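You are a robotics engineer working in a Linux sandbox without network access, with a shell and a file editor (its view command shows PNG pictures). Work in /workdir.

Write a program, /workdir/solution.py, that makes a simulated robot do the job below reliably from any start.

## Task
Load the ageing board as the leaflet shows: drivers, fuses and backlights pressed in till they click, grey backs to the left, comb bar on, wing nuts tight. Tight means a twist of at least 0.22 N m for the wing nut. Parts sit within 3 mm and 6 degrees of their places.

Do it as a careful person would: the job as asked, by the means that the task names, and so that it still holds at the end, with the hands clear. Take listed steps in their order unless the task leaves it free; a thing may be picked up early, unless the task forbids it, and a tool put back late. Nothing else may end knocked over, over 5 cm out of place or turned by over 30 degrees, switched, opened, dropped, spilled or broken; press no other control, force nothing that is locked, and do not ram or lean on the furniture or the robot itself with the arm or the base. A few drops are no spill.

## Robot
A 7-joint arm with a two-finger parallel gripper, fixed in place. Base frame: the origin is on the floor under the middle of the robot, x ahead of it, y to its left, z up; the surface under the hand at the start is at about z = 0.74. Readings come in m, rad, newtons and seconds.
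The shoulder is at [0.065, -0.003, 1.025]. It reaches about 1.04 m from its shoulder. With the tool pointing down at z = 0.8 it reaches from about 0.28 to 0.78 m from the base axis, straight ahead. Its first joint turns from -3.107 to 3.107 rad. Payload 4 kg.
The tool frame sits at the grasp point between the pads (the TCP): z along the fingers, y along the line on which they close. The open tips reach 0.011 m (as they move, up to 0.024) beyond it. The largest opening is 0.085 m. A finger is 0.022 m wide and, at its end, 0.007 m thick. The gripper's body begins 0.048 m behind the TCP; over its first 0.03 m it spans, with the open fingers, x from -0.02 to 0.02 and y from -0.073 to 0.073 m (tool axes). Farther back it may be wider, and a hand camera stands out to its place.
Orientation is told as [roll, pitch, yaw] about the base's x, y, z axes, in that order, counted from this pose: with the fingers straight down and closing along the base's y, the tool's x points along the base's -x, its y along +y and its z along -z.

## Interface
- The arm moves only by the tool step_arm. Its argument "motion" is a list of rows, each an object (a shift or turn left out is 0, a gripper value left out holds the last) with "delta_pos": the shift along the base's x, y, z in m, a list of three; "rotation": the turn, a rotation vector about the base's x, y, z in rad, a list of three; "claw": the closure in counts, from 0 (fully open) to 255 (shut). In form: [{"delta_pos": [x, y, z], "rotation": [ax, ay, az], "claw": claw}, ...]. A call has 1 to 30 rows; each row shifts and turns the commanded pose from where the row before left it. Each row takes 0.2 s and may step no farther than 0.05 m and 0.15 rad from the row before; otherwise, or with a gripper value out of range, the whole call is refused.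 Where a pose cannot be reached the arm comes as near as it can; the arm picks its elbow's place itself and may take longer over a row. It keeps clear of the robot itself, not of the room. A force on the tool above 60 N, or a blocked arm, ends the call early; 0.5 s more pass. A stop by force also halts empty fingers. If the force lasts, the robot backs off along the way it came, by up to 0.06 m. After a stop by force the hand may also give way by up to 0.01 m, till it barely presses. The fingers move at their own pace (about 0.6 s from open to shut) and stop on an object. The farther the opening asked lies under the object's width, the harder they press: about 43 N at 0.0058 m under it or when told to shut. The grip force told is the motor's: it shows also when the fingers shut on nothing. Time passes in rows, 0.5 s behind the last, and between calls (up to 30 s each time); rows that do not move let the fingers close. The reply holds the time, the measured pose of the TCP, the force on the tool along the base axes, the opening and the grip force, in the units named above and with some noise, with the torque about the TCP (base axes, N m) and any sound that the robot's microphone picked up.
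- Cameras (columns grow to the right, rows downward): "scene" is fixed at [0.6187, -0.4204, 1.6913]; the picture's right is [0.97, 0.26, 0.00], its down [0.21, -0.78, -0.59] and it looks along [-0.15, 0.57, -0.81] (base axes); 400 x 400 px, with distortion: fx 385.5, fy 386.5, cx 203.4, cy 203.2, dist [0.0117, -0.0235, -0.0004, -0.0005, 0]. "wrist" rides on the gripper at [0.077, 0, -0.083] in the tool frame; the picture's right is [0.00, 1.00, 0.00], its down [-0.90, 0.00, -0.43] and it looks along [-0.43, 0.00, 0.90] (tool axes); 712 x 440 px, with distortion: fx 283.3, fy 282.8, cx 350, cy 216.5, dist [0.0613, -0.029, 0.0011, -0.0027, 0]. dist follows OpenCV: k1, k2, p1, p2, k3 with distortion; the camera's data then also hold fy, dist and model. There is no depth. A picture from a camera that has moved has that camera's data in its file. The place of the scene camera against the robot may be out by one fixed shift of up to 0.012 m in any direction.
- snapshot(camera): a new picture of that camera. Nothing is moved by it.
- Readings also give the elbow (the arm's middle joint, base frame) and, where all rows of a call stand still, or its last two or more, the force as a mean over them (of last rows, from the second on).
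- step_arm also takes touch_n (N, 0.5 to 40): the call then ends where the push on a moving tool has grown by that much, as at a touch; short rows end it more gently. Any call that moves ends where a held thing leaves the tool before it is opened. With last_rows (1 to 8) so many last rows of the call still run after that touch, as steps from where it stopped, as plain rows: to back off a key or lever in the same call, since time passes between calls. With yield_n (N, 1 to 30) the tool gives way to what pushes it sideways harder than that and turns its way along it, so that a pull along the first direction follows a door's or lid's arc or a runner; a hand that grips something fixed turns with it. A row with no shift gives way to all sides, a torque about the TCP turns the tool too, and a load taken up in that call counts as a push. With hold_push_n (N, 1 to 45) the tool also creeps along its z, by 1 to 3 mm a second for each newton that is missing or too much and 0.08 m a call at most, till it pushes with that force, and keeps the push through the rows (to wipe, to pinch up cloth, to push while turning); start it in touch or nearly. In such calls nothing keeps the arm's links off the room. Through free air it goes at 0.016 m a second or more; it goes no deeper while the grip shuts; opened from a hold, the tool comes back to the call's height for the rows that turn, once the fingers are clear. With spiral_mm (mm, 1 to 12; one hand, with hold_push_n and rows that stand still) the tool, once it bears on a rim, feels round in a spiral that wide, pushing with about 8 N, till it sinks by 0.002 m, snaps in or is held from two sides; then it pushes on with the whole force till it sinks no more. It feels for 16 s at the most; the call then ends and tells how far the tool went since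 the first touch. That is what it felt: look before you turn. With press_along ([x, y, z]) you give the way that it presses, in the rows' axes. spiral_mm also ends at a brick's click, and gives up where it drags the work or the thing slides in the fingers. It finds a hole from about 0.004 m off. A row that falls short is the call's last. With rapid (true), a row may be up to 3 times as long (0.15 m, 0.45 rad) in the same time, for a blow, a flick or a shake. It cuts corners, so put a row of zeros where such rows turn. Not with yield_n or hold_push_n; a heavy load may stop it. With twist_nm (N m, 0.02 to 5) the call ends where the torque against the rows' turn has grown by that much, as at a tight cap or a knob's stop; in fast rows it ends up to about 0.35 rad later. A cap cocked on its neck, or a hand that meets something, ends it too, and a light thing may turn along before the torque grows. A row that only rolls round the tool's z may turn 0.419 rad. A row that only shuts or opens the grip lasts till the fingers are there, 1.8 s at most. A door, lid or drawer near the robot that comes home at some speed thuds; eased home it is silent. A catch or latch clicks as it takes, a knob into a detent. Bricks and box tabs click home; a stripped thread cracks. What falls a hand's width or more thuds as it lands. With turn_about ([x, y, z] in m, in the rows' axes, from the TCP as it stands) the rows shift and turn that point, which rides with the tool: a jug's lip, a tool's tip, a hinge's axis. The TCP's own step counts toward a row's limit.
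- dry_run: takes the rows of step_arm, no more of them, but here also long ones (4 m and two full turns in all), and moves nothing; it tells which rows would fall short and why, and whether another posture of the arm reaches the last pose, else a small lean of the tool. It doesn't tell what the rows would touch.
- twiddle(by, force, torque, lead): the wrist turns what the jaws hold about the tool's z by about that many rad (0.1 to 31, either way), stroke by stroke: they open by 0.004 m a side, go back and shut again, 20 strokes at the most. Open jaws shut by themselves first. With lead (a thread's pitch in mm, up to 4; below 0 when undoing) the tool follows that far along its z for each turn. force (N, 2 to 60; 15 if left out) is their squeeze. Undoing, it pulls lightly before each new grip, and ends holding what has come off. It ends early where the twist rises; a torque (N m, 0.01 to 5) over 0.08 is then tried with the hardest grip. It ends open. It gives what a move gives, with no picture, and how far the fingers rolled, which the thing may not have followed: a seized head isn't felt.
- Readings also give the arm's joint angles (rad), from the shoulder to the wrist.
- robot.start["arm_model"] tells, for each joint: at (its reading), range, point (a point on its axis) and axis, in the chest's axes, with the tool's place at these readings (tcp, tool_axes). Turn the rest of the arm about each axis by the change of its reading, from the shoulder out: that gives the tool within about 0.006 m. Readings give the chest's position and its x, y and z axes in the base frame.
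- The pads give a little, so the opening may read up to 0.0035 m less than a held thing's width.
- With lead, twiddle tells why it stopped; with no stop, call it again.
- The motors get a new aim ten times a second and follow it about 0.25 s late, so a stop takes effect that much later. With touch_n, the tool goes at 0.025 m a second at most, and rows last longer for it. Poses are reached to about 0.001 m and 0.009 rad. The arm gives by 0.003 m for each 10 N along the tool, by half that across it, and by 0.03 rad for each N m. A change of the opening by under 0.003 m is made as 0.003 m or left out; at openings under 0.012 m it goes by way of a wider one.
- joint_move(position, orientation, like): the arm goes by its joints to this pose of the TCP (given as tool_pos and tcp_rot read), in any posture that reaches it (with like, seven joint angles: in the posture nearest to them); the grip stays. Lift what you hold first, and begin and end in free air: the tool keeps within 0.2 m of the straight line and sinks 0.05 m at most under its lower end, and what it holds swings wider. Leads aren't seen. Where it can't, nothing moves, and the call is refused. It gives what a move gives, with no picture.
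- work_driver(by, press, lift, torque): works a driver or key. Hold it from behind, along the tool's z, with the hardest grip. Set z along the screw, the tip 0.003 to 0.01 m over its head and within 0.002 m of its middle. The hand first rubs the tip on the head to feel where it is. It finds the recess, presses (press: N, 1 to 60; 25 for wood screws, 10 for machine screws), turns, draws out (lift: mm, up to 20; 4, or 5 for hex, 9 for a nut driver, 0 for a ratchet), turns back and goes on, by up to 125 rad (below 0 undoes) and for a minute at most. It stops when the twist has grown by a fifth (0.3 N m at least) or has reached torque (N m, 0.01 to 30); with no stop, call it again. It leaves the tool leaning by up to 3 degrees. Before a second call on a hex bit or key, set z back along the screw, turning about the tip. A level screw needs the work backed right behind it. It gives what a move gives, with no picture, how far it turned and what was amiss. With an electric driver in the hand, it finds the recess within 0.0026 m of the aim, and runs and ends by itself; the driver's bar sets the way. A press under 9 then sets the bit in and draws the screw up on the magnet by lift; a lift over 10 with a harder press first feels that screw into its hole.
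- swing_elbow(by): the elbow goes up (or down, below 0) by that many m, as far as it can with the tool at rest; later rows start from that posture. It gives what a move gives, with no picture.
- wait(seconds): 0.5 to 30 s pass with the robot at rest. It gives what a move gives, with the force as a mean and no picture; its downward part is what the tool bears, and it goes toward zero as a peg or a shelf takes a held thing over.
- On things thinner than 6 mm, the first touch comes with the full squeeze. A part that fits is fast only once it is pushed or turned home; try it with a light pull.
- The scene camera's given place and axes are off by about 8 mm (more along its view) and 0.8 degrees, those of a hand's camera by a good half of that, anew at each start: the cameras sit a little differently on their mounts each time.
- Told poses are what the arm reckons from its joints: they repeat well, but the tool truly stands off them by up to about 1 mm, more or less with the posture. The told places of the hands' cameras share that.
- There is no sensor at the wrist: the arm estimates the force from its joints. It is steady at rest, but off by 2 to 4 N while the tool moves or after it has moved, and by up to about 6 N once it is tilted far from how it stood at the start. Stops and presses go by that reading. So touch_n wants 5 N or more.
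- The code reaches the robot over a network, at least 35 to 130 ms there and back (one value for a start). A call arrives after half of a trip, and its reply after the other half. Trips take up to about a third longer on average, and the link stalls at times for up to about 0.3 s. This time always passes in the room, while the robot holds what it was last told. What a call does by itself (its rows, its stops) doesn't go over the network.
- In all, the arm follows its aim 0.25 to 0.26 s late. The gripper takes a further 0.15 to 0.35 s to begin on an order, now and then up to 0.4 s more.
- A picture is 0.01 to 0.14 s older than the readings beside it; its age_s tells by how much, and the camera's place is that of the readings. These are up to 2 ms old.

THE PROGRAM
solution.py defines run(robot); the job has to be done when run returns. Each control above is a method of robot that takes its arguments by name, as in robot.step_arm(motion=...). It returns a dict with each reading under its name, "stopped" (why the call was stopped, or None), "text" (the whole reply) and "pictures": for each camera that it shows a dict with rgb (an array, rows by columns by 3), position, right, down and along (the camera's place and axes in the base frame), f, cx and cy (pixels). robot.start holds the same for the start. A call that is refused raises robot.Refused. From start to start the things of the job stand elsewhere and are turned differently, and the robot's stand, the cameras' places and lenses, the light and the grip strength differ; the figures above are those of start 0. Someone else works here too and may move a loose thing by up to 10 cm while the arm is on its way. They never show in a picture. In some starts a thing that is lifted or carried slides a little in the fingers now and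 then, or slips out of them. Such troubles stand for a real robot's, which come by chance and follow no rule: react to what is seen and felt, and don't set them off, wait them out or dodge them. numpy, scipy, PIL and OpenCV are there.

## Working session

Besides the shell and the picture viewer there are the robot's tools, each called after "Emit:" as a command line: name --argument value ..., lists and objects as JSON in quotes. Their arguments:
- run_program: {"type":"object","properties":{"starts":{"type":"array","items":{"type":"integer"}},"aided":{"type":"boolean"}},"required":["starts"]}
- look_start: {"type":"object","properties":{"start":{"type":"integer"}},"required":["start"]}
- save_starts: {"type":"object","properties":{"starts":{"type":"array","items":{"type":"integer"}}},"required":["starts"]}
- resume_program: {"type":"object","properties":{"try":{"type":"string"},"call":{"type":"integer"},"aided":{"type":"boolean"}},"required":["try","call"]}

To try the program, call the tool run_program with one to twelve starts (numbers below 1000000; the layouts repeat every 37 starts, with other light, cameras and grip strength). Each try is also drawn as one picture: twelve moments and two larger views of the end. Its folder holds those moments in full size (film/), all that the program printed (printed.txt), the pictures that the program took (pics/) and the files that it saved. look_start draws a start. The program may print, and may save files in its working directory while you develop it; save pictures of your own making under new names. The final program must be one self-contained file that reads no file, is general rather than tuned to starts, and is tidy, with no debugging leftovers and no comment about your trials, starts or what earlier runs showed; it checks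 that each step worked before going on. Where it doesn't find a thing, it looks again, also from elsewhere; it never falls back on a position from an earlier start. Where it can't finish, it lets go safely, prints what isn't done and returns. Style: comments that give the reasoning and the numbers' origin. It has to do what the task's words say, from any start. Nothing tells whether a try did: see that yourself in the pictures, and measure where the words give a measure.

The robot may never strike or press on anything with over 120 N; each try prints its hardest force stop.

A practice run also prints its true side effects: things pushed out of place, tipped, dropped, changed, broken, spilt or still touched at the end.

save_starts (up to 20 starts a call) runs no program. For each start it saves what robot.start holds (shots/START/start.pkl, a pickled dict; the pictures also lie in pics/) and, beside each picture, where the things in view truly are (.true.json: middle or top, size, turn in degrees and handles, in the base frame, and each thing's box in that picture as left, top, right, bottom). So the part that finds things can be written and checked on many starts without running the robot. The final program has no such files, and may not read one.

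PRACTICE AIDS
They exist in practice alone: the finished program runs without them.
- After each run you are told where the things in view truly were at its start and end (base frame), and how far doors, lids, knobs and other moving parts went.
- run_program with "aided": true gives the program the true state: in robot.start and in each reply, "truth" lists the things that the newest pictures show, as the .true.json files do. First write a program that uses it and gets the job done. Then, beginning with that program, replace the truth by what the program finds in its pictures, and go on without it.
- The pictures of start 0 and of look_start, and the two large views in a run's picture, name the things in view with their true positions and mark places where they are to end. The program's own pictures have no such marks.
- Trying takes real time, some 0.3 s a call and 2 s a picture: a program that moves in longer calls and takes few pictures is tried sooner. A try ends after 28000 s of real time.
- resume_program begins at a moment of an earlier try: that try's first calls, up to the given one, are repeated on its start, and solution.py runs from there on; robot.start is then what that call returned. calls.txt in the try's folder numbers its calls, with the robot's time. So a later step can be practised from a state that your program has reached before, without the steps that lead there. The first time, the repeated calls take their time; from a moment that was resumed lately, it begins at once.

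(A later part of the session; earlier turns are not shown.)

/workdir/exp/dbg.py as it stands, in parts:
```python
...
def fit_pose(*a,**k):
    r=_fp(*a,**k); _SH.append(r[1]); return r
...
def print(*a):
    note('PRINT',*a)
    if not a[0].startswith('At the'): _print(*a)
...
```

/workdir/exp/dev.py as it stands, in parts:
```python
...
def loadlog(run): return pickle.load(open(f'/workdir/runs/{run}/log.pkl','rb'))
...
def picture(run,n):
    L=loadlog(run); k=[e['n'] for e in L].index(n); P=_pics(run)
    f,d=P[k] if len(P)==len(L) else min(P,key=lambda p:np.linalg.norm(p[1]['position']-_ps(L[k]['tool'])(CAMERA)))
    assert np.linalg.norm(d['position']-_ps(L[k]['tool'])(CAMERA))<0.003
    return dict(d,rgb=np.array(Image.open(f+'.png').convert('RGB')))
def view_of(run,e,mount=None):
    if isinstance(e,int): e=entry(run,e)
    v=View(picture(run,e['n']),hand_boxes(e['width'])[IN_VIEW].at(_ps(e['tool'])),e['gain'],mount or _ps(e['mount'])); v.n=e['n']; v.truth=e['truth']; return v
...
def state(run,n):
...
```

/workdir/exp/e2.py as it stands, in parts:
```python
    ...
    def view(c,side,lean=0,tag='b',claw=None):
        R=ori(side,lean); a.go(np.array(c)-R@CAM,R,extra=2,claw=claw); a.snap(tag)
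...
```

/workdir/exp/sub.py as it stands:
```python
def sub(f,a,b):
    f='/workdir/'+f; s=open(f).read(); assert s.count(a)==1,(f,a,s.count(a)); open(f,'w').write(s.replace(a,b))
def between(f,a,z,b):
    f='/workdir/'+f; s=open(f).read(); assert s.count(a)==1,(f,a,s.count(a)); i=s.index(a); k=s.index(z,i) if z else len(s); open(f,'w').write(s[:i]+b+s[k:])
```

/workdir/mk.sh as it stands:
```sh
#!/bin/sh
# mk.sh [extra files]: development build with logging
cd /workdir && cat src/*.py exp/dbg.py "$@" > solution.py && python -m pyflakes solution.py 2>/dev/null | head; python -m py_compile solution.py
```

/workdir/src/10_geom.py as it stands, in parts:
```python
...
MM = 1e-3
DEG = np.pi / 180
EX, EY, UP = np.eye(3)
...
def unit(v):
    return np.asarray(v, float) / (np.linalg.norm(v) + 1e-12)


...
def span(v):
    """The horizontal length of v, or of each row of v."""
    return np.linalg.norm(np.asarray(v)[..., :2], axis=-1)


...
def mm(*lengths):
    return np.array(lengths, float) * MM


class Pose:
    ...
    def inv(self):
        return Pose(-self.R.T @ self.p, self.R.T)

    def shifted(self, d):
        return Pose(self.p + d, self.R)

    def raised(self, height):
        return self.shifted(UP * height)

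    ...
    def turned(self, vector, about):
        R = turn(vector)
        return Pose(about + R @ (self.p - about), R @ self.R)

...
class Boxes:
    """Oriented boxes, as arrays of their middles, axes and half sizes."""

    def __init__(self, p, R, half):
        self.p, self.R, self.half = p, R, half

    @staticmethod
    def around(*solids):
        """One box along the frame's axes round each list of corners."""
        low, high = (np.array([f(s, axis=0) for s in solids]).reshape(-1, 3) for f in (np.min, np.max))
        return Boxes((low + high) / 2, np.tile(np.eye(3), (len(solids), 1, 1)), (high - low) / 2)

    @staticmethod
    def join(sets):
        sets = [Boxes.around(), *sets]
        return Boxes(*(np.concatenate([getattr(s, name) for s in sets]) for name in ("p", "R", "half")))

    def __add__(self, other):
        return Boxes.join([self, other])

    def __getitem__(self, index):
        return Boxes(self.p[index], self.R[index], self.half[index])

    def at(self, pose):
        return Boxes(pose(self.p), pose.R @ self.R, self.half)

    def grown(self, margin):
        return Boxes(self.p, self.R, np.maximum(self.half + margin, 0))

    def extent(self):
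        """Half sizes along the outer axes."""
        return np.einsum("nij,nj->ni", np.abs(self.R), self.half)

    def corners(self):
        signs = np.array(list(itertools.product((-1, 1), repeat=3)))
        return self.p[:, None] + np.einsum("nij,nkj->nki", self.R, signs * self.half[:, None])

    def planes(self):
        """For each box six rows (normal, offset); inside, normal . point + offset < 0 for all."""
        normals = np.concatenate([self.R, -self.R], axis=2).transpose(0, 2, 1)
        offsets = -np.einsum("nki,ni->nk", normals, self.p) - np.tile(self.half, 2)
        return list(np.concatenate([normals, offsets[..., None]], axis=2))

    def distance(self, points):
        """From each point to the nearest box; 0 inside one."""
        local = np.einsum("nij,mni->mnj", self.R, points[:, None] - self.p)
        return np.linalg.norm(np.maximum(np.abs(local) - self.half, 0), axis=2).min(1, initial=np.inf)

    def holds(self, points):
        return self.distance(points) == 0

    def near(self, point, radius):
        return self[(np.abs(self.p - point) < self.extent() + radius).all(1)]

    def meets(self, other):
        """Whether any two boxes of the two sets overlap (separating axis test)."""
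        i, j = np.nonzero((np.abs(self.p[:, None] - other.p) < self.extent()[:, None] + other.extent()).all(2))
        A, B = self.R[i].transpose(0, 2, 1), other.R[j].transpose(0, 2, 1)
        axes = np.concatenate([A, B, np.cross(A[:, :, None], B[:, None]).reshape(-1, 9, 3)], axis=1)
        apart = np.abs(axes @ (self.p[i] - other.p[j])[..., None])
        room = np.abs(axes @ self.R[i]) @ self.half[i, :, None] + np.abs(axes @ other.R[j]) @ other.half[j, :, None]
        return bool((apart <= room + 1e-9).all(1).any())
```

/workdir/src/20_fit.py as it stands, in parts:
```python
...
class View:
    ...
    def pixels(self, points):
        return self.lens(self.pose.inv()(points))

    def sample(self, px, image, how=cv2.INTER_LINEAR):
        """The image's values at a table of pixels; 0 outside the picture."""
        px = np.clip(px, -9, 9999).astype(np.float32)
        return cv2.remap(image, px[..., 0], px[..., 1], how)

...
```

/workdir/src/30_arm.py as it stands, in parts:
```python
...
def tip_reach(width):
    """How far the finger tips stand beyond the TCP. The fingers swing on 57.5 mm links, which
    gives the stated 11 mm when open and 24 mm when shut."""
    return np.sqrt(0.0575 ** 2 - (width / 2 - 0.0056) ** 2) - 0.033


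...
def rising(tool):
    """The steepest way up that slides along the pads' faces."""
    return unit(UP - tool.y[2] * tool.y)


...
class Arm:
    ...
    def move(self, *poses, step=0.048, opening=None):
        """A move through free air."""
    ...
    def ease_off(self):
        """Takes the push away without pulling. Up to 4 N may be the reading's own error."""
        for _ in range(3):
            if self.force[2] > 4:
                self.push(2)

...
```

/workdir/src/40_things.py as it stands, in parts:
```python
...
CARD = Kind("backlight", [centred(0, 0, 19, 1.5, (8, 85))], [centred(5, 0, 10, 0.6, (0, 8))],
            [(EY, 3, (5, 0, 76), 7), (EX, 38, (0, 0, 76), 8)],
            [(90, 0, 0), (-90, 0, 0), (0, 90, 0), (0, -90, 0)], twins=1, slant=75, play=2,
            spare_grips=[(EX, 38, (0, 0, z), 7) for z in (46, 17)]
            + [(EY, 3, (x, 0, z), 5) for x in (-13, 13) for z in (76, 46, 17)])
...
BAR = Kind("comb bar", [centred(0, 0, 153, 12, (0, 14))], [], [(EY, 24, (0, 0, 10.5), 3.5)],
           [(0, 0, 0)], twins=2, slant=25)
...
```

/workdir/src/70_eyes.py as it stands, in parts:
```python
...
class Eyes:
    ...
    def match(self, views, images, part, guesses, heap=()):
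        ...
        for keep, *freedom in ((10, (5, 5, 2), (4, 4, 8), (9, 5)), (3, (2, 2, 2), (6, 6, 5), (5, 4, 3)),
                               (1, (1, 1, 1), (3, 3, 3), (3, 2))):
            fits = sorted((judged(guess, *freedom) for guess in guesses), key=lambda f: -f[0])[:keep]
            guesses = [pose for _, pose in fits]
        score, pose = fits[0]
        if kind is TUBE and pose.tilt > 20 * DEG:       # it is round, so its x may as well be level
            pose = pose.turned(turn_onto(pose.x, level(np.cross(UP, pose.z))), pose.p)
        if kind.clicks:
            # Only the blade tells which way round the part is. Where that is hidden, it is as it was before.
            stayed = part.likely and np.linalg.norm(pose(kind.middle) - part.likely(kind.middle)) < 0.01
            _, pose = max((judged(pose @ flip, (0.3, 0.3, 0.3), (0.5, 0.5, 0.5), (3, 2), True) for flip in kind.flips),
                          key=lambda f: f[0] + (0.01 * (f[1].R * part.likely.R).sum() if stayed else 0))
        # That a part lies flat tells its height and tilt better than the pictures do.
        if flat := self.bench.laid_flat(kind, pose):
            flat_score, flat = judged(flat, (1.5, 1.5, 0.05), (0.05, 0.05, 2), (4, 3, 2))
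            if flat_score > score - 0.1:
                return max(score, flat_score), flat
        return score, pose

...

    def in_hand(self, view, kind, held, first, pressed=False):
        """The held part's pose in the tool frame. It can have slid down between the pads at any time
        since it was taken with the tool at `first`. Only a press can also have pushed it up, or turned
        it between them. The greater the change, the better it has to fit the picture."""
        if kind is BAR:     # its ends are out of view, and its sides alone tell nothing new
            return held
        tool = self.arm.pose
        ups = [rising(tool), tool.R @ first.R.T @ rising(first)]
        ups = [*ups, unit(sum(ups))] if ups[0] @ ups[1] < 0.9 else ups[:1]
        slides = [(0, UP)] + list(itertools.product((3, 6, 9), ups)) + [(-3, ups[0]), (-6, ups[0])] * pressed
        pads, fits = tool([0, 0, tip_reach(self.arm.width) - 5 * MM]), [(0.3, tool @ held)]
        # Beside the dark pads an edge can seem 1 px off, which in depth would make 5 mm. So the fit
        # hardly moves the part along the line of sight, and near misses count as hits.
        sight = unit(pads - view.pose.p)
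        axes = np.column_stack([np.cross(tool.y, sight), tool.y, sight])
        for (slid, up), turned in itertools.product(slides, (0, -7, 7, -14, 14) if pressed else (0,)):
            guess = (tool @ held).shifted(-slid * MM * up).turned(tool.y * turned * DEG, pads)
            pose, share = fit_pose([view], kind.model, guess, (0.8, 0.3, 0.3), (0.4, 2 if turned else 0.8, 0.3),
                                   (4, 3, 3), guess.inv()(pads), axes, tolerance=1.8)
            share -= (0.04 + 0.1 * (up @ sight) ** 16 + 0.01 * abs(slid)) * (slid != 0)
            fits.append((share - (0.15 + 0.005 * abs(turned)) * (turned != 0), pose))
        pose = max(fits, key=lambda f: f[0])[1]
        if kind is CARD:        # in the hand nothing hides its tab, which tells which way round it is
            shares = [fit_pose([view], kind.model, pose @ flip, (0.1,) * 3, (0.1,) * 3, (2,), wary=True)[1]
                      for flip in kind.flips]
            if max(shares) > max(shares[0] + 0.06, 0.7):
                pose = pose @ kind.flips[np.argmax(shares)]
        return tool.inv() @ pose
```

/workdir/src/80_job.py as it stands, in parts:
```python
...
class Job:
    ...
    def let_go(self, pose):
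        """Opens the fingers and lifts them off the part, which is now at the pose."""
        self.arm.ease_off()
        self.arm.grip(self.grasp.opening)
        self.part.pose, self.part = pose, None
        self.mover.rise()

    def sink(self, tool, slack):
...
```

```bash
cd /workdir && python - <<'EOF'
exec(open('exp/sub.py').read())
f='src/70_eyes.py'
sub(f,"""            # Only the blade tells which way round the part is. Where that is hidden, it is as it was before.
            stayed = part.likely and np.linalg.norm(pose(kind.middle) - part.likely(kind.middle)) < 0.01
""","""            # Only the blade tells which way round the part is. Where that is hidden, a part that has
            # not gone far enough to tumble is as it was before.
            stayed = part.likely and span(pose(kind.middle) - part.likely(kind.middle)) < 25 * kind.radius ** 2 + 5 * MM
""")
sub(f,"25 * kind.radius ** 2 + 5 * MM","(0.1 if kind is CARD else 0.01)")
between(f,"    def in_hand(self","",'''    @staticmethod
    def edge_on(view, pose, pads, pressed):
        """Corrects the pose of a backlight that is held by its faces. It shows only as a strip, and only
        the strip's lower end tells whether it has moved. Of a clear move, up to 6 mm are put down to
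        a slide, unless it has been pressed; the rest to a turn between the pads."""
        corner = pose(mm(19 * np.sign(pose.x @ (view.pose.p - pads)), 0, 8))
        outwards = unit(np.cross(pose.y, corner - view.pose.p))
        outwards *= -np.sign(outwards @ pose.z)
        steps = np.arange(-12, 15, 0.2) * MM
        colours = view.sample(view.pixels(corner + steps[:, None] * outwards)[None], view.rgb)[0]
        drops = (colours[:-8] - colours[8:]) @ unit(colours[0])
        drops *= np.cumsum(np.cumsum(drops > 30) > 0) < 12      # the first real edge, and not one behind it
        if drops.max() < 30:
            return pose
        beyond = steps[drops.argmax() + 4]
        slid = min(beyond / -outwards[2], 6 * MM) * (beyond > MM and not pressed)
        angle = (beyond + slid * outwards[2]) / (np.cross(pose.y, corner - pads) @ outwards)
        return pose.raised(-slid).turned(pose.y * angle, pads)

    def in_hand(self, view, kind, held, first, pressed=False):
        """The held part's pose in the tool frame. It can have slid down between the pads at any time
        since it was taken with the tool at `first`. Only a press can also have pushed it up, or turned
        it between them. The greater the change, the better it has to fit the picture."""
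        if kind is BAR:     # its ends are out of view, and its sides alone tell nothing new
            return held
        tool = self.arm.pose
        pads = tool([0, 0, tip_reach(self.arm.width) - 5 * MM])
        sight = unit(pads - view.pose.p)

        def fitted(slid=0, up=UP, turned=0):
            # Beside the dark pads an edge can seem 1 px off, which in depth would make 5 mm. So the fit
            # hardly moves the part along the line of sight, and near misses count as hits.
            guess = (tool @ held).shifted(-slid * MM * up).turned(tool.y * turned * DEG, pads)
            axes = np.column_stack([np.cross(tool.y, sight), tool.y, sight])
            pose, share = fit_pose([view], kind.model, guess, (0.8, 0.3, 0.3), (0.4, 2 if turned else 0.8, 0.3),
                                   (4, 3, 3), guess.inv()(pads), axes, tolerance=1.8)
            share -= (0.04 + 0.1 * (up @ sight) ** 16 + 0.01 * abs(slid)) * (slid != 0)
            return share - (0.15 + 0.005 * abs(turned)) * (turned != 0), pose

        if kind is CARD and abs(held.y[1]) > 0.9 and max(held.z[2], tool.z[2]) < -0.96:
            return tool.inv() @ self.edge_on(view, fitted()[1], pads, pressed)
        ups = [rising(tool), tool.R @ first.R.T @ rising(first)]
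        ups = [*ups, unit(sum(ups))] if ups[0] @ ups[1] < 0.9 else ups[:1]
        slides = [(0, UP)] + list(itertools.product((3, 6, 9), ups)) + [(-3, ups[0]), (-6, ups[0])] * pressed
        fits = [fitted(*slide, turned) for slide in slides for turned in ((0, -7, 7, -14, 14) if pressed else (0,))]
        pose = max([(0.3, tool @ held)] + fits, key=lambda f: f[0])[1]
        if kind is CARD:        # in the hand nothing hides its tab, which tells which way round it is
            shares = [fit_pose([view], kind.model, pose @ flip, (0.1,) * 3, (0.1,) * 3, (2,), wary=True)[1]
                      for flip in kind.flips]
            if max(shares) > max(shares[0] + 0.06, 0.7):
                pose = pose @ kind.flips[np.argmax(shares)]
        return tool.inv() @ pose
''')
f='src/80_job.py'
sub(f,"""            arm.ease_off()
            arm.move(arm.aim.raised(tool.p[2] + slot.depth""","""            arm.ease_off()
            slid = arm.pose.p[2] - tool.p[2] - slot.depth
            if slot.kind is CARD and abs(slid) < 7 * MM:        # it stands on the rim, which tells where its foot is
                self.held = arm.pose.inv() @ (arm.pose @ self.held).raised(-slid)
            arm.move(arm.aim.raised(tool.p[2] + slot.depth""")
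EOF
cat > exp/t50.py <<'EOF'
exec(open('/workdir/exp/dev.py').read())
out=[]
for d in sorted(glob.glob('/workdir/runs/%s*'%sys.argv[1])):
    run=d.split('/')[-1]
    for e in loadlog(run):
        if e['held'] and e['held'][0]=='backlight' and e['width']<0.01:
            j=state(run,e['n']); v=view_of(run,e); h=j.held
            r=j.eyes.in_hand(v,CARD,h,j.arm.pose); dd=(r.p-h.p)*1e3; out.append(dd)
            if np.abs(dd).max()>0.8: print(run,e['n'],dd.round(1))
out=np.array(out); g=np.abs(out).max(1)<1.5; print(len(out),out[g].mean(0),out[g].std(0))
EOF
python exp/t50.py '03[45]'
```

```text
034_start126 395 [3.4 0.5 6. ]
034_start126 407 [8.5 0.  6.6]
034_start126 421 [ 6.2 -0.1  6.1]
034_start126 435 [5.1 0.1 6.1]
034_start126 498 [-7.7 -0.  -0.8]
034_start126 657 [0.9 0.6 0.1]
034_start126 697 [1.1 0.2 0.1]
034_start131 497 [-2.8 -0.1 -0.2]
034_start131 504 [-2.5 -0.6 -0.3]
034_start131 625 [ 0.8 -0.3  5.8]
034_start134 512 [0.8 1.1 0.1]
035_start117 430 [-0.8  0.5 -0.1]
86 [ 0.198  0.097 -0.005] [0.329 0.322 0.123]
```

```bash
cd /workdir && ./mk.sh && awk 'length>120{print FILENAME":"FNR": "length}' src/*.py
```

```text
src/60_plan.py:140: 121
src/60_plan.py:152: 121
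src/60_plan.py:260: 123
src/60_plan.py:324: 121
src/60_plan.py:341: 121
src/60_plan.py:348: 123
src/60_plan.py:349: 121
src/60_plan.py:350: 121
src/60_plan.py:370: 123
src/70_eyes.py:133: 121
src/80_job.py:209: 122
src/80_job.py:308: 122
```

Emit:
run_program --starts '[148,149,150,151,152,153,154,155,156,157,158,159]'

```text
start 148: the program ran to its end; ended at 1580 s after 797 calls; force stops 0; side effects: none; picture: runs/036_start148/film.png
truly, at the start (base frame, m): blue comb bar middle [0.437, 0.048, 0.747], turned -55.0 degrees; silver spacer tube middle [0.754, 0.097, 0.785], turned -45.0 degrees; silver spacer tube middle [0.811, 0.04, 0.785], turned -45.0 degrees; white plug-in backlight middle [0.282, 0.453, 0.786], turned -45.0 degrees; white plug-in backlight middle [0.291, 0.551, 0.786], turned -45.0 degrees; white plug-in backlight middle [0.277, 0.353, 0.786], turned -45.0 degrees; green plug-in backlight middle [0.185, 0.445, 0.786], turned -45.0 degrees; green plug-in backlight middle [0.383, 0.459, 0.786], turned -45.0 degrees; green plug-in backlight middle [0.236, 0.499, 0.786], turned -45.0 degrees; orange plug-in backlight middle [0.337, 0.505, 0.786], turned -45.0 degrees; orange plug-in backlight middle [0.33, 0.406, 0.786], turned -45.0 degrees; orange plug-in backlight middle [0.231, 0.399, 0.786], turned -45.0 degrees; green driver block middle [0.571, 0.034, 0.747], turned -110.0 degrees; orange driver block middle [0.818, -0.12, 0.747], turned 20.0 degrees; white driver block middle [0.709, 0.126, 0.75], turned -110.0 degrees; wing nut middle [0.621, -0.083, 0.748], turned 80.0 degrees
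truly, at the end (base frame, m): blue comb bar middle [0.536, 0.253, 0.851], turned -45.0 degrees; silver spacer tube middle [0.437, 0.352, 0.803], turned -45.0 degrees; silver spacer tube middle [0.634, 0.154, 0.803], turned -105.0 degrees; white plug-in backlight middle [0.481, 0.308, 0.806], turned -45.0 degrees; white plug-in backlight middle [0.499, 0.29, 0.806], turned -45.0 degrees; white plug-in backlight middle [0.462, 0.326, 0.807], turned -46.0 degrees; green plug-in backlight middle [0.536, 0.253, 0.807], turned -45.0 degrees; green plug-in backlight middle [0.517, 0.271, 0.806], turned -45.0 degrees; green plug-in backlight middle [0.554, 0.234, 0.806], turned -45.0 degrees; orange plug-in backlight middle [0.61, 0.18, 0.806], turned -45.0 degrees; orange plug-in backlight middle [0.573, 0.216, 0.807], turned -45.0 degrees; orange plug-in backlight middle [0.591, 0.198, 0.806], turned -45.0 degrees; green driver block middle [0.484, 0.226, 0.779], turned -45.0 degrees; orange driver block middle [0.54, 0.17, 0.779], turned -45.0 degrees; white driver block middle [0.429, 0.281, 0.779], turned -45.0 degrees; purple fuse middle [0.454, 0.255, 0.775], turned -45.0 degrees
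The board is loaded.

start 149: the program ran to its end; ended at 1721 s after 882 calls; force stops 0; side effects: none; picture: runs/036_start149/film.png
truly, at the start (base frame, m): blue comb bar middle [0.385, 0.121, 0.747], turned -48.0 degrees; silver spacer tube middle [0.684, 0.168, 0.785], turned -45.0 degrees; silver spacer tube middle [0.74, 0.111, 0.785], turned -45.0 degrees; white plug-in backlight middle [0.211, 0.524, 0.786], turned -45.0 degrees; white plug-in backlight middle [0.22, 0.621, 0.786], turned -45.0 degrees; white plug-in backlight middle [0.206, 0.423, 0.786], turned -45.0 degrees; green plug-in backlight middle [0.114, 0.515, 0.786], turned -45.0 degrees; green plug-in backlight middle [0.312, 0.529, 0.786], turned -45.0 degrees; green plug-in backlight middle [0.165, 0.57, 0.786], turned -45.0 degrees; orange plug-in backlight middle [0.266, 0.575, 0.786], turned -45.0 degrees; orange plug-in backlight middle [0.259, 0.476, 0.786], turned -45.0 degrees; orange plug-in backlight middle [0.16, 0.469, 0.786], turned -45.0 degrees; green driver block middle [0.644, 0.266, 0.747], turned -66.0 degrees; orange driver block middle [0.409, 0.184, 0.747], turned -173.0 degrees; white driver block middle [0.494, 0.113, 0.747], turned -144.0 degrees; purple fuse middle [0.597, 0.102, 0.757], turned -45.0 degrees
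truly, at the end (base frame, m): blue comb bar middle [0.466, 0.324, 0.851], turned -45.0 degrees; silver spacer tube middle [0.366, 0.423, 0.803], turned -44.0 degrees; silver spacer tube middle [0.565, 0.224, 0.803], turned -75.0 degrees; white plug-in backlight middle [0.41, 0.379, 0.806], turned -45.0 degrees; white plug-in backlight middle [0.428, 0.36, 0.806], turned -45.0 degrees; white plug-in backlight middle [0.392, 0.397, 0.807], turned -45.0 degrees; green plug-in backlight middle [0.465, 0.324, 0.807], turned -45.0 degrees; green plug-in backlight middle [0.446, 0.342, 0.806], turned -45.0 degrees; green plug-in backlight middle [0.483, 0.305, 0.806], turned -45.0 degrees; orange plug-in backlight middle [0.539, 0.25, 0.806], turned -45.0 degrees; orange plug-in backlight middle [0.502, 0.287, 0.807], turned -46.0 degrees; orange plug-in backlight middle [0.52, 0.269, 0.807], turned -45.0 degrees; green driver block middle [0.414, 0.296, 0.779], turned -45.0 degrees; orange driver block middle [0.469, 0.241, 0.779], turned -46.0 degrees; white driver block middle [0.359, 0.351, 0.779], turned 134.0 degrees; purple fuse middle [0.384, 0.326, 0.775], turned 135.0 degrees
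The board is loaded.

start 150: the program ran to its end; ended at 1478 s after 725 calls; force stops 0; side effects: none; picture: runs/036_start150/film.png
truly, at the start (base frame, m): blue comb bar middle [0.328, -0.122, 0.747], turned 92.0 degrees; silver spacer tube middle [0.552, -0.315, 0.785], turned -90.0 degrees; silver spacer tube middle [0.552, -0.395, 0.785], turned -90.0 degrees; white plug-in backlight middle [0.47, 0.271, 0.786], turned -90.0 degrees; white plug-in backlight middle [0.545, 0.334, 0.786], turned -90.0 degrees; white plug-in backlight middle [0.395, 0.204, 0.786], turned -90.0 degrees; green plug-in backlight middle [0.395, 0.334, 0.786], turned -90.0 degrees; green plug-in backlight middle [0.545, 0.204, 0.786], turned -90.0 degrees; green plug-in backlight middle [0.47, 0.336, 0.786], turned -90.0 degrees; orange plug-in backlight middle [0.545, 0.269, 0.786], turned -90.0 degrees; orange plug-in backlight middle [0.47, 0.204, 0.786], turned -90.0 degrees; orange plug-in backlight middle [0.395, 0.269, 0.786], turned -90.0 degrees; green driver block middle [0.726, -0.416, 0.747], turned -96.0 degrees; orange driver block middle [0.317, -0.384, 0.747], turned 127.0 degrees; white driver block middle [0.406, -0.193, 0.747], turned -127.0 degrees; purple fuse middle [0.445, -0.3, 0.757], turned -90.0 degrees
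truly, at the end (base frame, m): blue comb bar middle [0.508, -0.051, 0.851], turned 90.0 degrees; silver spacer tube middle [0.508, 0.09, 0.803], turned -90.0 degrees; silver spacer tube middle [0.508, -0.189, 0.803], turned -120.0 degrees; white plug-in backlight middle [0.508, 0.028, 0.807], turned -90.0 degrees; white plug-in backlight middle [0.508, 0.002, 0.806], turned -90.0 degrees; white plug-in backlight middle [0.508, 0.054, 0.806], turned -90.0 degrees; green plug-in backlight middle [0.508, -0.05, 0.806], turned -90.0 degrees; green plug-in backlight middle [0.508, -0.024, 0.807], turned -90.0 degrees; green plug-in backlight middle [0.508, -0.076, 0.807], turned -90.0 degrees; orange plug-in backlight middle [0.508, -0.154, 0.806], turned -90.0 degrees; orange plug-in backlight middle [0.507, -0.102, 0.806], turned -90.0 degrees; orange plug-in backlight middle [0.508, -0.128, 0.807], turned -90.0 degrees; green driver block middle [0.452, -0.033, 0.779], turned -90.0 degrees; orange driver block middle [0.452, -0.111, 0.779], turned -90.0 degrees; white driver block middle [0.452, 0.045, 0.779], turned 90.0 degrees; purple fuse middle [0.452, 0.009, 0.775], turned 90.0 degrees
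The board is loaded.

start 151: the program ran to its end; ended at 1674 s after 822 calls; force stops 0; side effects: none; picture: runs/036_start151/film.png
truly, at the start (base frame, m): blue comb bar middle [0.364, 0.146, 0.747], turned -49.0 degrees; silver spacer tube middle [0.754, 0.097, 0.785], turned -45.0 degrees; silver spacer tube middle [0.811, 0.04, 0.785], turned -45.0 degrees; white plug-in backlight middle [0.282, 0.453, 0.786], turned -45.0 degrees; white plug-in backlight middle [0.291, 0.551, 0.786], turned -45.0 degrees; white plug-in backlight middle [0.277, 0.353, 0.786], turned -45.0 degrees; green plug-in backlight middle [0.185, 0.445, 0.786], turned -45.0 degrees; green plug-in backlight middle [0.383, 0.459, 0.786], turned -45.0 degrees; green plug-in backlight middle [0.236, 0.499, 0.786], turned -45.0 degrees; orange plug-in backlight middle [0.337, 0.505, 0.786], turned -45.0 degrees; orange plug-in backlight middle [0.33, 0.406, 0.786], turned -45.0 degrees; orange plug-in backlight middle [0.231, 0.399, 0.786], turned -45.0 degrees; green driver block middle [0.77, -0.082, 0.75], turned 106.0 degrees; orange driver block middle [0.646, -0.135, 0.747], turned 59.0 degrees; white driver block middle [0.713, 0.206, 0.747], turned -147.0 degrees; purple fuse middle [0.668, 0.032, 0.757], turned -45.0 degrees
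truly, at the end (base frame, m): blue comb bar middle [0.536, 0.254, 0.851], turned -45.0 degrees; silver spacer tube middle [0.635, 0.154, 0.803], turned -45.0 degrees; white plug-in backlight middle [0.48, 0.308, 0.807], turned -45.0 degrees; white plug-in backlight middle [0.499, 0.29, 0.806], turned -45.0 degrees; white plug-in backlight middle [0.462, 0.326, 0.806], turned -45.0 degrees; green plug-in backlight middle [0.536, 0.253, 0.806], turned -45.0 degrees; green plug-in backlight middle [0.518, 0.272, 0.806], turned -45.0 degrees; green plug-in backlight middle [0.554, 0.235, 0.806], turned -45.0 degrees; orange plug-in backlight middle [0.609, 0.179, 0.806], turned -45.0 degrees; orange plug-in backlight middle [0.573, 0.216, 0.806], turned -45.0 degrees; orange plug-in backlight middle [0.591, 0.198, 0.806], turned -45.0 degrees; green driver block middle [0.484, 0.226, 0.779], turned -45.0 degrees; orange driver block middle [0.54, 0.17, 0.779], turned -45.0 degrees; white driver block middle [0.429, 0.281, 0.779], turned 135.0 degrees; purple fuse middle [0.455, 0.255, 0.776], turned -45.0 degrees; purple fuse middle [0.51, 0.2, 0.775], turned -45.0 degrees
The board is loaded.

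start 152: the program ran to its end; ended at 1591 s after 809 calls; force stops 0; side effects: none; picture: runs/036_start152/film.png
truly, at the start (base frame, m): blue comb bar middle [0.362, 0.11, 0.747], turned 136.0 degrees; silver spacer tube middle [0.684, 0.168, 0.785], turned -45.0 degrees; silver spacer tube middle [0.74, 0.111, 0.785], turned -45.0 degrees; white plug-in backlight middle [0.211, 0.524, 0.786], turned -45.0 degrees; white plug-in backlight middle [0.22, 0.621, 0.786], turned -45.0 degrees; white plug-in backlight middle [0.206, 0.423, 0.786], turned -45.0 degrees; green plug-in backlight middle [0.114, 0.515, 0.786], turned -45.0 degrees; green plug-in backlight middle [0.312, 0.529, 0.786], turned -45.0 degrees; green plug-in backlight middle [0.165, 0.57, 0.786], turned -45.0 degrees; orange plug-in backlight middle [0.266, 0.575, 0.786], turned -45.0 degrees; orange plug-in backlight middle [0.259, 0.476, 0.786], turned -45.0 degrees; orange plug-in backlight middle [0.16, 0.469, 0.786], turned -45.0 degrees; green driver block middle [0.79, -0.014, 0.747], turned 101.0 degrees; orange driver block middle [0.833, 0.164, 0.747], turned 159.0 degrees; white driver block middle [0.569, 0.015, 0.75], turned -106.0 degrees; purple fuse middle [0.597, 0.102, 0.757], turned -45.0 degrees
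truly, at the end (base frame, m): blue comb bar middle [0.465, 0.323, 0.851], turned 135.0 degrees; silver spacer tube middle [0.366, 0.422, 0.803], turned -45.0 degrees; silver spacer tube middle [0.564, 0.225, 0.803], turned -75.0 degrees; white plug-in backlight middle [0.41, 0.379, 0.806], turned -45.0 degrees; white plug-in backlight middle [0.429, 0.361, 0.806], turned -45.0 degrees; white plug-in backlight middle [0.392, 0.397, 0.807], turned -45.0 degrees; green plug-in backlight middle [0.465, 0.324, 0.806], turned -45.0 degrees; green plug-in backlight middle [0.447, 0.342, 0.807], turned -45.0 degrees; green plug-in backlight middle [0.483, 0.305, 0.806], turned -45.0 degrees; orange plug-in backlight middle [0.538, 0.25, 0.806], turned -45.0 degrees; orange plug-in backlight middle [0.502, 0.287, 0.806], turned -45.0 degrees; orange plug-in backlight middle [0.521, 0.269, 0.807], turned -45.0 degrees; green driver block middle [0.414, 0.296, 0.779], turned -45.0 degrees; orange driver block middle [0.469, 0.241, 0.779], turned -45.0 degrees; white driver block middle [0.359, 0.351, 0.779], turned 135.0 degrees; purple fuse middle [0.384, 0.326, 0.775], turned 135.0 degrees
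The board is loaded.

start 153: the program ran to its end; ended at 1832 s after 920 calls; force stops 0; side effects: none; picture: runs/036_start153/film.png
truly, at the start (base frame, m): blue comb bar middle [0.336, 0.186, 0.747], turned -51.0 degrees; silver spacer tube middle [0.719, 0.132, 0.785], turned -45.0 degrees; silver spacer tube middle [0.776, 0.076, 0.785], turned -45.0 degrees; white plug-in backlight middle [0.247, 0.489, 0.786], turned -45.0 degrees; white plug-in backlight middle [0.255, 0.586, 0.786], turned -45.0 degrees; white plug-in backlight middle [0.241, 0.388, 0.786], turned -45.0 degrees; green plug-in backlight middle [0.149, 0.48, 0.786], turned -45.0 degrees; green plug-in backlight middle [0.347, 0.494, 0.786], turned -45.0 degrees; green plug-in backlight middle [0.201, 0.535, 0.786], turned -45.0 degrees; orange plug-in backlight middle [0.301, 0.54, 0.786], turned -45.0 degrees; orange plug-in backlight middle [0.294, 0.441, 0.786], turned -45.0 degrees; orange plug-in backlight middle [0.195, 0.434, 0.786], turned -45.0 degrees; green driver block middle [0.335, 0.291, 0.747], turned 34.0 degrees; orange driver block middle [0.809, 0.176, 0.747], turned 167.0 degrees; white driver block middle [0.804, -0.032, 0.747], turned -36.0 degrees; purple fuse middle [0.633, 0.067, 0.757], turned -45.0 degrees
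truly, at the end (base frame, m): blue comb bar middle [0.501, 0.289, 0.851], turned -45.0 degrees; silver spacer tube middle [0.6, 0.19, 0.803], turned -75.0 degrees; white plug-in backlight middle [0.445, 0.343, 0.806], turned -45.0 degrees; white plug-in backlight middle [0.464, 0.325, 0.806], turned -45.0 degrees; white plug-in backlight middle [0.427, 0.362, 0.806], turned -45.0 degrees; green plug-in backlight middle [0.5, 0.288, 0.806], turned -45.0 degrees; green plug-in backlight middle [0.482, 0.307, 0.806], turned -45.0 degrees; green plug-in backlight middle [0.519, 0.27, 0.806], turned -45.0 degrees; orange plug-in backlight middle [0.574, 0.215, 0.806], turned -45.0 degrees; orange plug-in backlight middle [0.537, 0.251, 0.806], turned -45.0 degrees; orange plug-in backlight middle [0.556, 0.233, 0.806], turned -45.0 degrees; green driver block middle [0.449, 0.261, 0.779], turned -45.0 degrees; orange driver block middle [0.504, 0.206, 0.779], turned -45.0 degrees; white driver block middle [0.394, 0.316, 0.779], turned 135.0 degrees; purple fuse middle [0.419, 0.291, 0.775], turned -45.0 degrees; purple fuse middle [0.474, 0.235, 0.775], turned -45.0 degrees
The board is loaded.

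start 154: the program ran to its end; ended at 1492 s after 757 calls; force stops 0; side effects: none; picture: runs/036_start154/film.png
truly, at the start (base frame, m): blue comb bar middle [0.344, -0.072, 0.747], turned -74.0 degrees; silver spacer tube middle [0.552, -0.365, 0.785], turned -90.0 degrees; silver spacer tube middle [0.552, -0.445, 0.785], turned -90.0 degrees; white plug-in backlight middle [0.47, 0.221, 0.786], turned -90.0 degrees; white plug-in backlight middle [0.545, 0.284, 0.786], turned -90.0 degrees; white plug-in backlight middle [0.395, 0.154, 0.786], turned -90.0 degrees; green plug-in backlight middle [0.395, 0.284, 0.786], turned -90.0 degrees; green plug-in backlight middle [0.545, 0.154, 0.786], turned -90.0 degrees; green plug-in backlight middle [0.47, 0.286, 0.786], turned -90.0 degrees; orange plug-in backlight middle [0.545, 0.219, 0.786], turned -90.0 degrees; orange plug-in backlight middle [0.47, 0.154, 0.786], turned -90.0 degrees; orange plug-in backlight middle [0.395, 0.219, 0.786], turned -90.0 degrees; green driver block middle [0.506, -0.323, 0.751], turned -161.0 degrees; orange driver block middle [0.609, -0.235, 0.747], turned -172.0 degrees; white driver block middle [0.287, -0.398, 0.747], turned 8.0 degrees; purple fuse middle [0.445, -0.35, 0.757], turned -90.0 degrees
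truly, at the end (base frame, m): blue comb bar middle [0.508, -0.101, 0.851], turned -90.0 degrees; silver spacer tube middle [0.508, -0.239, 0.803], turned -120.0 degrees; green plug-in backlight middle [0.507, -0.1, 0.807], turned -90.0 degrees; green plug-in backlight middle [0.507, -0.074, 0.806], turned -90.0 degrees; green plug-in backlight middle [0.507, -0.126, 0.806], turned -90.0 degrees; orange plug-in backlight middle [0.508, -0.204, 0.806], turned -90.0 degrees; orange plug-in backlight middle [0.508, -0.152, 0.806], turned -90.0 degrees; orange plug-in backlight middle [0.508, -0.178, 0.806], turned -90.0 degrees; green driver block middle [0.452, -0.083, 0.779], turned -90.0 degrees; orange driver block middle [0.452, -0.161, 0.779], turned -90.0 degrees; purple fuse middle [0.452, -0.041, 0.775], turned -90.0 degrees; purple fuse middle [0.452, -0.119, 0.775], turned -90.0 degrees; purple fuse middle [0.452, -0.197, 0.775], turned -90.0 degrees; wing nut middle [0.508, -0.24, 0.868], turned 86.0 degrees; ageing leaflet middle [0.768, -0.009, 0.873], turned -98.0 degrees
The board is loaded.

start 155: the program ran to its end; ended at 2084 s after 1017 calls; force stops 0; side effects: none; picture: runs/036_start155/film.png
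truly, at the start (base frame, m): blue comb bar middle [0.422, 0.124, 0.747], turned 140.0 degrees; silver spacer tube middle [0.79, 0.062, 0.785], turned -45.0 degrees; silver spacer tube middle [0.846, 0.005, 0.785], turned -45.0 degrees; white plug-in backlight middle [0.317, 0.418, 0.786], turned -45.0 degrees; white plug-in backlight middle [0.326, 0.515, 0.786], turned -45.0 degrees; white plug-in backlight middle [0.312, 0.317, 0.786], turned -45.0 degrees; green plug-in backlight middle [0.22, 0.409, 0.786], turned -45.0 degrees; green plug-in backlight middle [0.418, 0.423, 0.786], turned -45.0 degrees; green plug-in backlight middle [0.271, 0.464, 0.786], turned -45.0 degrees; orange plug-in backlight middle [0.372, 0.469, 0.786], turned -45.0 degrees; orange plug-in backlight middle [0.365, 0.37, 0.786], turned -45.0 degrees; orange plug-in backlight middle [0.266, 0.363, 0.786], turned -45.0 degrees; green driver block middle [0.682, -0.154, 0.747], turned 26.0 degrees; orange driver block middle [0.556, -0.022, 0.747], turned -18.0 degrees; white driver block middle [0.568, 0.057, 0.747], turned -40.0 degrees; purple fuse middle [0.703, -0.004, 0.757], turned -45.0 degrees
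truly, at the end (base frame, m): blue comb bar middle [0.572, 0.217, 0.851], turned 135.0 degrees; silver spacer tube middle [0.473, 0.316, 0.803], turned 6.0 degrees; silver spacer tube middle [0.671, 0.119, 0.803], turned -45.0 degrees; white plug-in backlight middle [0.516, 0.273, 0.807], turned -45.0 degrees; white plug-in backlight middle [0.534, 0.254, 0.806], turned -45.0 degrees; white plug-in backlight middle [0.497, 0.291, 0.806], turned -45.0 degrees; green plug-in backlight middle [0.571, 0.217, 0.806], turned -45.0 degrees; green plug-in backlight middle [0.553, 0.236, 0.807], turned -45.0 degrees; green plug-in backlight middle [0.59, 0.199, 0.806], turned -45.0 degrees; orange plug-in backlight middle [0.645, 0.144, 0.806], turned -45.0 degrees; orange plug-in backlight middle [0.608, 0.181, 0.806], turned -45.0 degrees; orange plug-in backlight middle [0.626, 0.162, 0.806], turned -45.0 degrees; green driver block middle [0.52, 0.19, 0.779], turned -45.0 degrees; orange driver block middle [0.575, 0.135, 0.779], turned -45.0 degrees; white driver block middle [0.465, 0.245, 0.779], turned 135.0 degrees; purple fuse middle [0.49, 0.22, 0.775], turned -45.0 degrees
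The board is loaded.

start 156: the program ran to its end; ended at 1719 s after 865 calls; force stops 0; side effects: none; picture: runs/036_start156/film.png
truly, at the start (base frame, m): blue comb bar middle [0.359, 0.2, 0.747], turned -45.0 degrees; silver spacer tube middle [0.719, 0.203, 0.785], turned -45.0 degrees; silver spacer tube middle [0.776, 0.146, 0.785], turned -45.0 degrees; white plug-in backlight middle [0.247, 0.559, 0.786], turned -45.0 degrees; white plug-in backlight middle [0.255, 0.657, 0.786], turned -45.0 degrees; white plug-in backlight middle [0.241, 0.459, 0.786], turned -45.0 degrees; green plug-in backlight middle [0.149, 0.551, 0.786], turned -45.0 degrees; green plug-in backlight middle [0.347, 0.565, 0.786], turned -45.0 degrees; green plug-in backlight middle [0.201, 0.605, 0.786], turned -45.0 degrees; orange plug-in backlight middle [0.301, 0.611, 0.786], turned -45.0 degrees; orange plug-in backlight middle [0.294, 0.512, 0.786], turned -45.0 degrees; orange plug-in backlight middle [0.195, 0.505, 0.786], turned -45.0 degrees; green driver block middle [0.773, 0.276, 0.747], turned -67.0 degrees; orange driver block middle [0.586, 0.138, 0.751], turned 166.0 degrees; white driver block middle [0.438, 0.187, 0.747], turned -149.0 degrees; purple fuse middle [0.633, 0.138, 0.757], turned -45.0 degrees
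truly, at the end (base frame, m): blue comb bar middle [0.501, 0.359, 0.851], turned -45.0 degrees; silver spacer tube middle [0.6, 0.26, 0.803], turned -75.0 degrees; white plug-in backlight middle [0.464, 0.396, 0.806], turned -45.0 degrees; green plug-in backlight middle [0.5, 0.358, 0.806], turned -45.0 degrees; green plug-in backlight middle [0.482, 0.377, 0.806], turned -45.0 degrees; green plug-in backlight middle [0.519, 0.34, 0.806], turned -45.0 degrees; orange plug-in backlight middle [0.574, 0.285, 0.807], turned -45.0 degrees; orange plug-in backlight middle [0.537, 0.322, 0.806], turned -45.0 degrees; orange plug-in backlight middle [0.555, 0.304, 0.806], turned -45.0 degrees; green driver block middle [0.449, 0.332, 0.779], turned -45.0 degrees; orange driver block middle [0.504, 0.276, 0.779], turned -45.0 degrees; white driver block middle [0.394, 0.387, 0.779], turned 135.0 degrees; purple fuse middle [0.419, 0.361, 0.775], turned 135.0 degrees; purple fuse middle [0.474, 0.306, 0.775], turned -45.0 degrees; purple fuse middle [0.529, 0.251, 0.775], turned -45.0 degrees; wing nut middle [0.6, 0.26, 0.868], turned 123.0 degrees
The board is loaded.

start 157: the program ran to its end; ended at 1737 s after 872 calls; force stops 0; side effects: none; picture: runs/036_start157/film.png
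truly, at the start (base frame, m): blue comb bar middle [0.445, 0.093, 0.747], turned 134.0 degrees; silver spacer tube middle [0.79, 0.062, 0.785], turned -45.0 degrees; silver spacer tube middle [0.846, 0.005, 0.785], turned -45.0 degrees; white plug-in backlight middle [0.317, 0.418, 0.786], turned -45.0 degrees; white plug-in backlight middle [0.326, 0.515, 0.786], turned -45.0 degrees; white plug-in backlight middle [0.312, 0.317, 0.786], turned -45.0 degrees; green plug-in backlight middle [0.22, 0.409, 0.786], turned -45.0 degrees; green plug-in backlight middle [0.418, 0.423, 0.786], turned -45.0 degrees; green plug-in backlight middle [0.271, 0.464, 0.786], turned -45.0 degrees; orange plug-in backlight middle [0.372, 0.469, 0.786], turned -45.0 degrees; orange plug-in backlight middle [0.365, 0.37, 0.786], turned -45.0 degrees; orange plug-in backlight middle [0.266, 0.363, 0.786], turned -45.0 degrees; green driver block middle [0.884, -0.164, 0.747], turned -17.0 degrees; orange driver block middle [0.616, 0.004, 0.747], turned -34.0 degrees; white driver block middle [0.75, 0.228, 0.747], turned 96.0 degrees; purple fuse middle [0.703, -0.004, 0.757], turned -45.0 degrees
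truly, at the end (base frame, m): blue comb bar middle [0.572, 0.217, 0.851], turned 135.0 degrees; silver spacer tube middle [0.473, 0.317, 0.803], turned -45.0 degrees; silver spacer tube middle [0.671, 0.119, 0.803], turned 45.0 degrees; white plug-in backlight middle [0.516, 0.273, 0.807], turned -45.0 degrees; white plug-in backlight middle [0.534, 0.254, 0.806], turned -45.0 degrees; white plug-in backlight middle [0.497, 0.291, 0.806], turned -45.0 degrees; green plug-in backlight middle [0.571, 0.217, 0.806], turned -45.0 degrees; green plug-in backlight middle [0.553, 0.236, 0.806], turned -45.0 degrees; green plug-in backlight middle [0.589, 0.199, 0.806], turned -45.0 degrees; orange plug-in backlight middle [0.645, 0.144, 0.806], turned -45.0 degrees; orange plug-in backlight middle [0.608, 0.181, 0.806], turned -45.0 degrees; orange plug-in backlight middle [0.627, 0.163, 0.806], turned -45.0 degrees; green driver block middle [0.52, 0.19, 0.779], turned -45.0 degrees; orange driver block middle [0.575, 0.135, 0.779], turned -45.0 degrees; white driver block middle [0.465, 0.245, 0.779], turned -45.0 degrees; purple fuse middle [0.49, 0.22, 0.775], turned -45.0 degrees
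The board is loaded.

start 158: the program ran to its end; ended at 2397 s after 1211 calls; force stops 0; side effects: none; picture: runs/036_start158/film.png
truly, at the start (base frame, m): blue comb bar middle [0.432, 0.06, 0.747], turned -44.0 degrees; silver spacer tube middle [0.719, 0.132, 0.785], turned -45.0 degrees; silver spacer tube middle [0.776, 0.076, 0.785], turned -45.0 degrees; white plug-in backlight middle [0.247, 0.489, 0.786], turned -45.0 degrees; white plug-in backlight middle [0.255, 0.586, 0.786], turned -45.0 degrees; white plug-in backlight middle [0.241, 0.388, 0.786], turned -45.0 degrees; green plug-in backlight middle [0.149, 0.48, 0.786], turned -45.0 degrees; green plug-in backlight middle [0.347, 0.494, 0.786], turned -45.0 degrees; green plug-in backlight middle [0.201, 0.535, 0.786], turned -45.0 degrees; orange plug-in backlight middle [0.301, 0.54, 0.786], turned -45.0 degrees; orange plug-in backlight middle [0.294, 0.441, 0.786], turned -45.0 degrees; orange plug-in backlight middle [0.195, 0.434, 0.786], turned -45.0 degrees; green driver block middle [0.775, -0.002, 0.75], turned 115.0 degrees; orange driver block middle [0.57, 0.324, 0.747], turned -82.0 degrees; white driver block middle [0.731, 0.061, 0.751], turned 21.0 degrees; purple fuse middle [0.633, 0.067, 0.757], turned -45.0 degrees
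truly, at the end (base frame, m): blue comb bar middle [0.501, 0.289, 0.851], turned -45.0 degrees; silver spacer tube middle [0.6, 0.19, 0.803], turned -75.0 degrees; white plug-in backlight middle [0.445, 0.343, 0.806], turned -45.0 degrees; white plug-in backlight middle [0.464, 0.325, 0.807], turned -45.0 degrees; white plug-in backlight middle [0.427, 0.362, 0.806], turned -45.0 degrees; green plug-in backlight middle [0.5, 0.288, 0.806], turned -45.0 degrees; green plug-in backlight middle [0.482, 0.306, 0.806], turned -45.0 degrees; green plug-in backlight middle [0.519, 0.27, 0.806], turned -45.0 degrees; orange plug-in backlight middle [0.574, 0.215, 0.806], turned -45.0 degrees; orange plug-in backlight middle [0.537, 0.252, 0.806], turned -45.0 degrees; orange plug-in backlight middle [0.555, 0.233, 0.806], turned -45.0 degrees; green driver block middle [0.449, 0.261, 0.779], turned -45.0 degrees; orange driver block middle [0.504, 0.206, 0.779], turned -45.0 degrees; white driver block middle [0.394, 0.316, 0.779], turned 135.0 degrees; purple fuse middle [0.419, 0.291, 0.775], turned -45.0 degrees; purple fuse middle [0.474, 0.235, 0.775], turned 135.0 degrees
The board is loaded.

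start 159: the program ran to its end; ended at 1618 s after 823 calls; force stops 0; side effects: none; picture: runs/036_start159/film.png
truly, at the start (base frame, m): blue comb bar middle [0.345, 0.233, 0.747], turned -50.0 degrees; silver spacer tube middle [0.684, 0.168, 0.785], turned -45.0 degrees; silver spacer tube middle [0.74, 0.111, 0.785], turned -45.0 degrees; white plug-in backlight middle [0.211, 0.524, 0.786], turned -45.0 degrees; white plug-in backlight middle [0.22, 0.621, 0.786], turned -45.0 degrees; white plug-in backlight middle [0.206, 0.423, 0.786], turned -45.0 degrees; green plug-in backlight middle [0.114, 0.515, 0.786], turned -45.0 degrees; green plug-in backlight middle [0.312, 0.53, 0.786], turned -45.0 degrees; green plug-in backlight middle [0.165, 0.57, 0.786], turned -45.0 degrees; orange plug-in backlight middle [0.266, 0.575, 0.786], turned -45.0 degrees; orange plug-in backlight middle [0.259, 0.476, 0.786], turned -45.0 degrees; orange plug-in backlight middle [0.16, 0.469, 0.786], turned -45.0 degrees; green driver block middle [0.712, -0.074, 0.747], turned -103.0 degrees; orange driver block middle [0.754, 0.061, 0.751], turned -54.0 degrees; white driver block middle [0.663, 0.338, 0.747], turned 96.0 degrees; purple fuse middle [0.597, 0.102, 0.757], turned -45.0 degrees
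truly, at the end (base frame, m): blue comb bar middle [0.466, 0.324, 0.851], turned -45.0 degrees; silver spacer tube middle [0.367, 0.423, 0.803], turned -45.0 degrees; silver spacer tube middle [0.564, 0.225, 0.803], turned -75.0 degrees; white plug-in backlight middle [0.41, 0.379, 0.807], turned -45.0 degrees; white plug-in backlight middle [0.429, 0.361, 0.807], turned -45.0 degrees; white plug-in backlight middle [0.391, 0.397, 0.806], turned -45.0 degrees; green plug-in backlight middle [0.465, 0.324, 0.807], turned -45.0 degrees; green plug-in backlight middle [0.447, 0.342, 0.806], turned -45.0 degrees; green plug-in backlight middle [0.484, 0.306, 0.806], turned -45.0 degrees; orange plug-in backlight middle [0.539, 0.25, 0.806], turned -45.0 degrees; orange plug-in backlight middle [0.502, 0.287, 0.806], turned -45.0 degrees; orange plug-in backlight middle [0.52, 0.268, 0.806], turned -45.0 degrees; green driver block middle [0.414, 0.296, 0.779], turned -45.0 degrees; orange driver block middle [0.469, 0.241, 0.779], turned -45.0 degrees; white driver block middle [0.359, 0.351, 0.779], turned -45.0 degrees; purple fuse middle [0.384, 0.326, 0.775], turned 135.0 degrees
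The board is loaded.
```

```bash
cd /workdir; cp -r src old/src_036; python sm.py 036 | sed 's/ unwinds 0 forcestops 0//' | cut -c1-420; for d in runs/036*; do echo -n "$(grep -c "heard.*snap" $d/log.txt) "; done; echo; grep -h -o "'heard[^']*'" runs/03[46]*/log.txt | sed 's/[0-9.]\+//g' | sort | uniq -c | sort -rn | head -20
```

```text
## 036_start148 t 1580 
  right wing nut #660: (w37 d3.0 -0>-0s) SHOVE x0.82 (w38 d4.7 55>-39s) x0.78 (w38 d10.7 -0>-0H) 
## 036_start149 t 1721 
## 036_start150 t 1478 
## 036_start151 t 1674 
## 036_start152 t 1591 
## 036_start153 t 1832 
  left wing nut #583: NOPLAN SHOVE x0.84 (w37 d3.6 -0>-0s) x0.84 (w37 d3.4 -5>58s) !is not in the fingers as i#623 x0.87 (w38 d5.4 -10>-10s) x0.86 (w38 d4.3 -40>54s) x0.79 (w38 d10.7 0>-0H) 
  right wing nut #780: (w38 d6.0 25>-37s) !is not where it was#784 x0.85 (w38 d4.5 -40>54s) x0.78 (w38 d3.6 -0>-0H) 
## 036_start154 t 1492 
  right wing nut #648: NOPLAN SHOVE x0.82 (w38 d10.7 -0>0H) 
## 036_start155 t 2084 
  fuse green zone #256: (w5 d10.0 0>0H) slip#264 x0.82 NOPLAN NOPLAN NOPLAN NOPLAN SHOVE x0.75 NOPLAN NOPLAN NOPLAN NOPLAN SHOVE x0.76 (w19 d4.4 -0>-0s) x0.81 (w19 d3.0 50>-40s) (w5 d9.2 -5>-5H) 
  white card 1 #388: (w3 d10.9 0>-0H) slip#397 x0.97 (w38 d3.2 35>-44s) (w38 d10.4 -10>-10H) 
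  left spacer tube #611: (w18 d10.7 15>15H) slip#618 x0.75 (w18 d10.8 20>20H) 
  right wing nut #816: NOPLAN SHOVE x0.84 (w37 d3.7 0>62s) slip#845 x0.70 x x x x x0.75 (w38 d10.7 0>-0H) 
## 036_start156 t 1719 
  white driver #87: (w22 d5.3 -30>60s) x0.92 (w14 d10.4 -40>50H) !is not where it was#121 x0.92 (w14 d10.9 50>-40H) 
## 036_start157 t 1736 
  left wing nut #565: (w38 d3.6 -10>52s) SHOVE x0.79 (w37 d4.1 0>64s) !is not in the fingers as i#591 x0.79 (w38 d4.6 10>10s) x0.83 (w38 d4.4 -40>53s) x0.80 (w38 d10.7 0>-0H) 
## 036_start158 t 2397 
  green driver #168: (w24 d8.0 15r-10>18s) slip#177 x0.93 (w14 d10.9 5>5s) x0.88 (w14 d11.0 50>-40H) slip#227 x0.91 (w14 d11.0 -5>-5s) x0.93 (w14 d10.9 50>-40H) 
  fuse green zone #357: (w5 d5.5 -30>-30H) slip#366 x0.84 NOPLAN NOPLAN NOPLAN NOPLAN SHOVE x0.74 (w19 d4.4 0>-0s) x0.84 (w19 d3.0 50>-40s) (w5 d10.0 -0>0H) 
  white card 3 #512: (w3 d10.9 0>-0H) slip#518 x0.98 (w3 d10.6 5>5H) 
  green card 2 #569: (w3 d10.9 0>-0H) slip#578 x0.89 (w3 d1.9 -15r49>-10s) x0.92 (w38 d2.4 -0>-0s) x0.86 (w38 d1.7 65>-25s) (w3 d10.9 0>-0H) 
  orange card 1 #708: (w3 d10.9 0>-0H) !is not where it was#710 x0.89 (w3 d10.9 -5>-5H) 
  left spacer tube #781: (w18 d10.9 0>-0H) slip#789 x0.86 (w18 d8.4 -35>55s) x0.75 (w18 d4.5 -20>70H) 
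  left wing nut #898: (w38 d1.8 10>-21s) SHOVE x0.87 (w38 d3.5 -30>64s) x0.78 (w38 d10.7 0>-0H) 
  right wing nut #1039: (w38 d7.6 -15>47s) !is not where it was#1043 x0.88 (w37 d3.5 -0>-0s) x0.86 (w37 d4.0 -0>64s) x0.80 (w38 d10.7 -0>-0H) 
## 036_start159 t 1618 
15 15 15 15 15 15 15 15 15 15 15 15 
    285 'heard: snap'
      2 'heard: thud'
```

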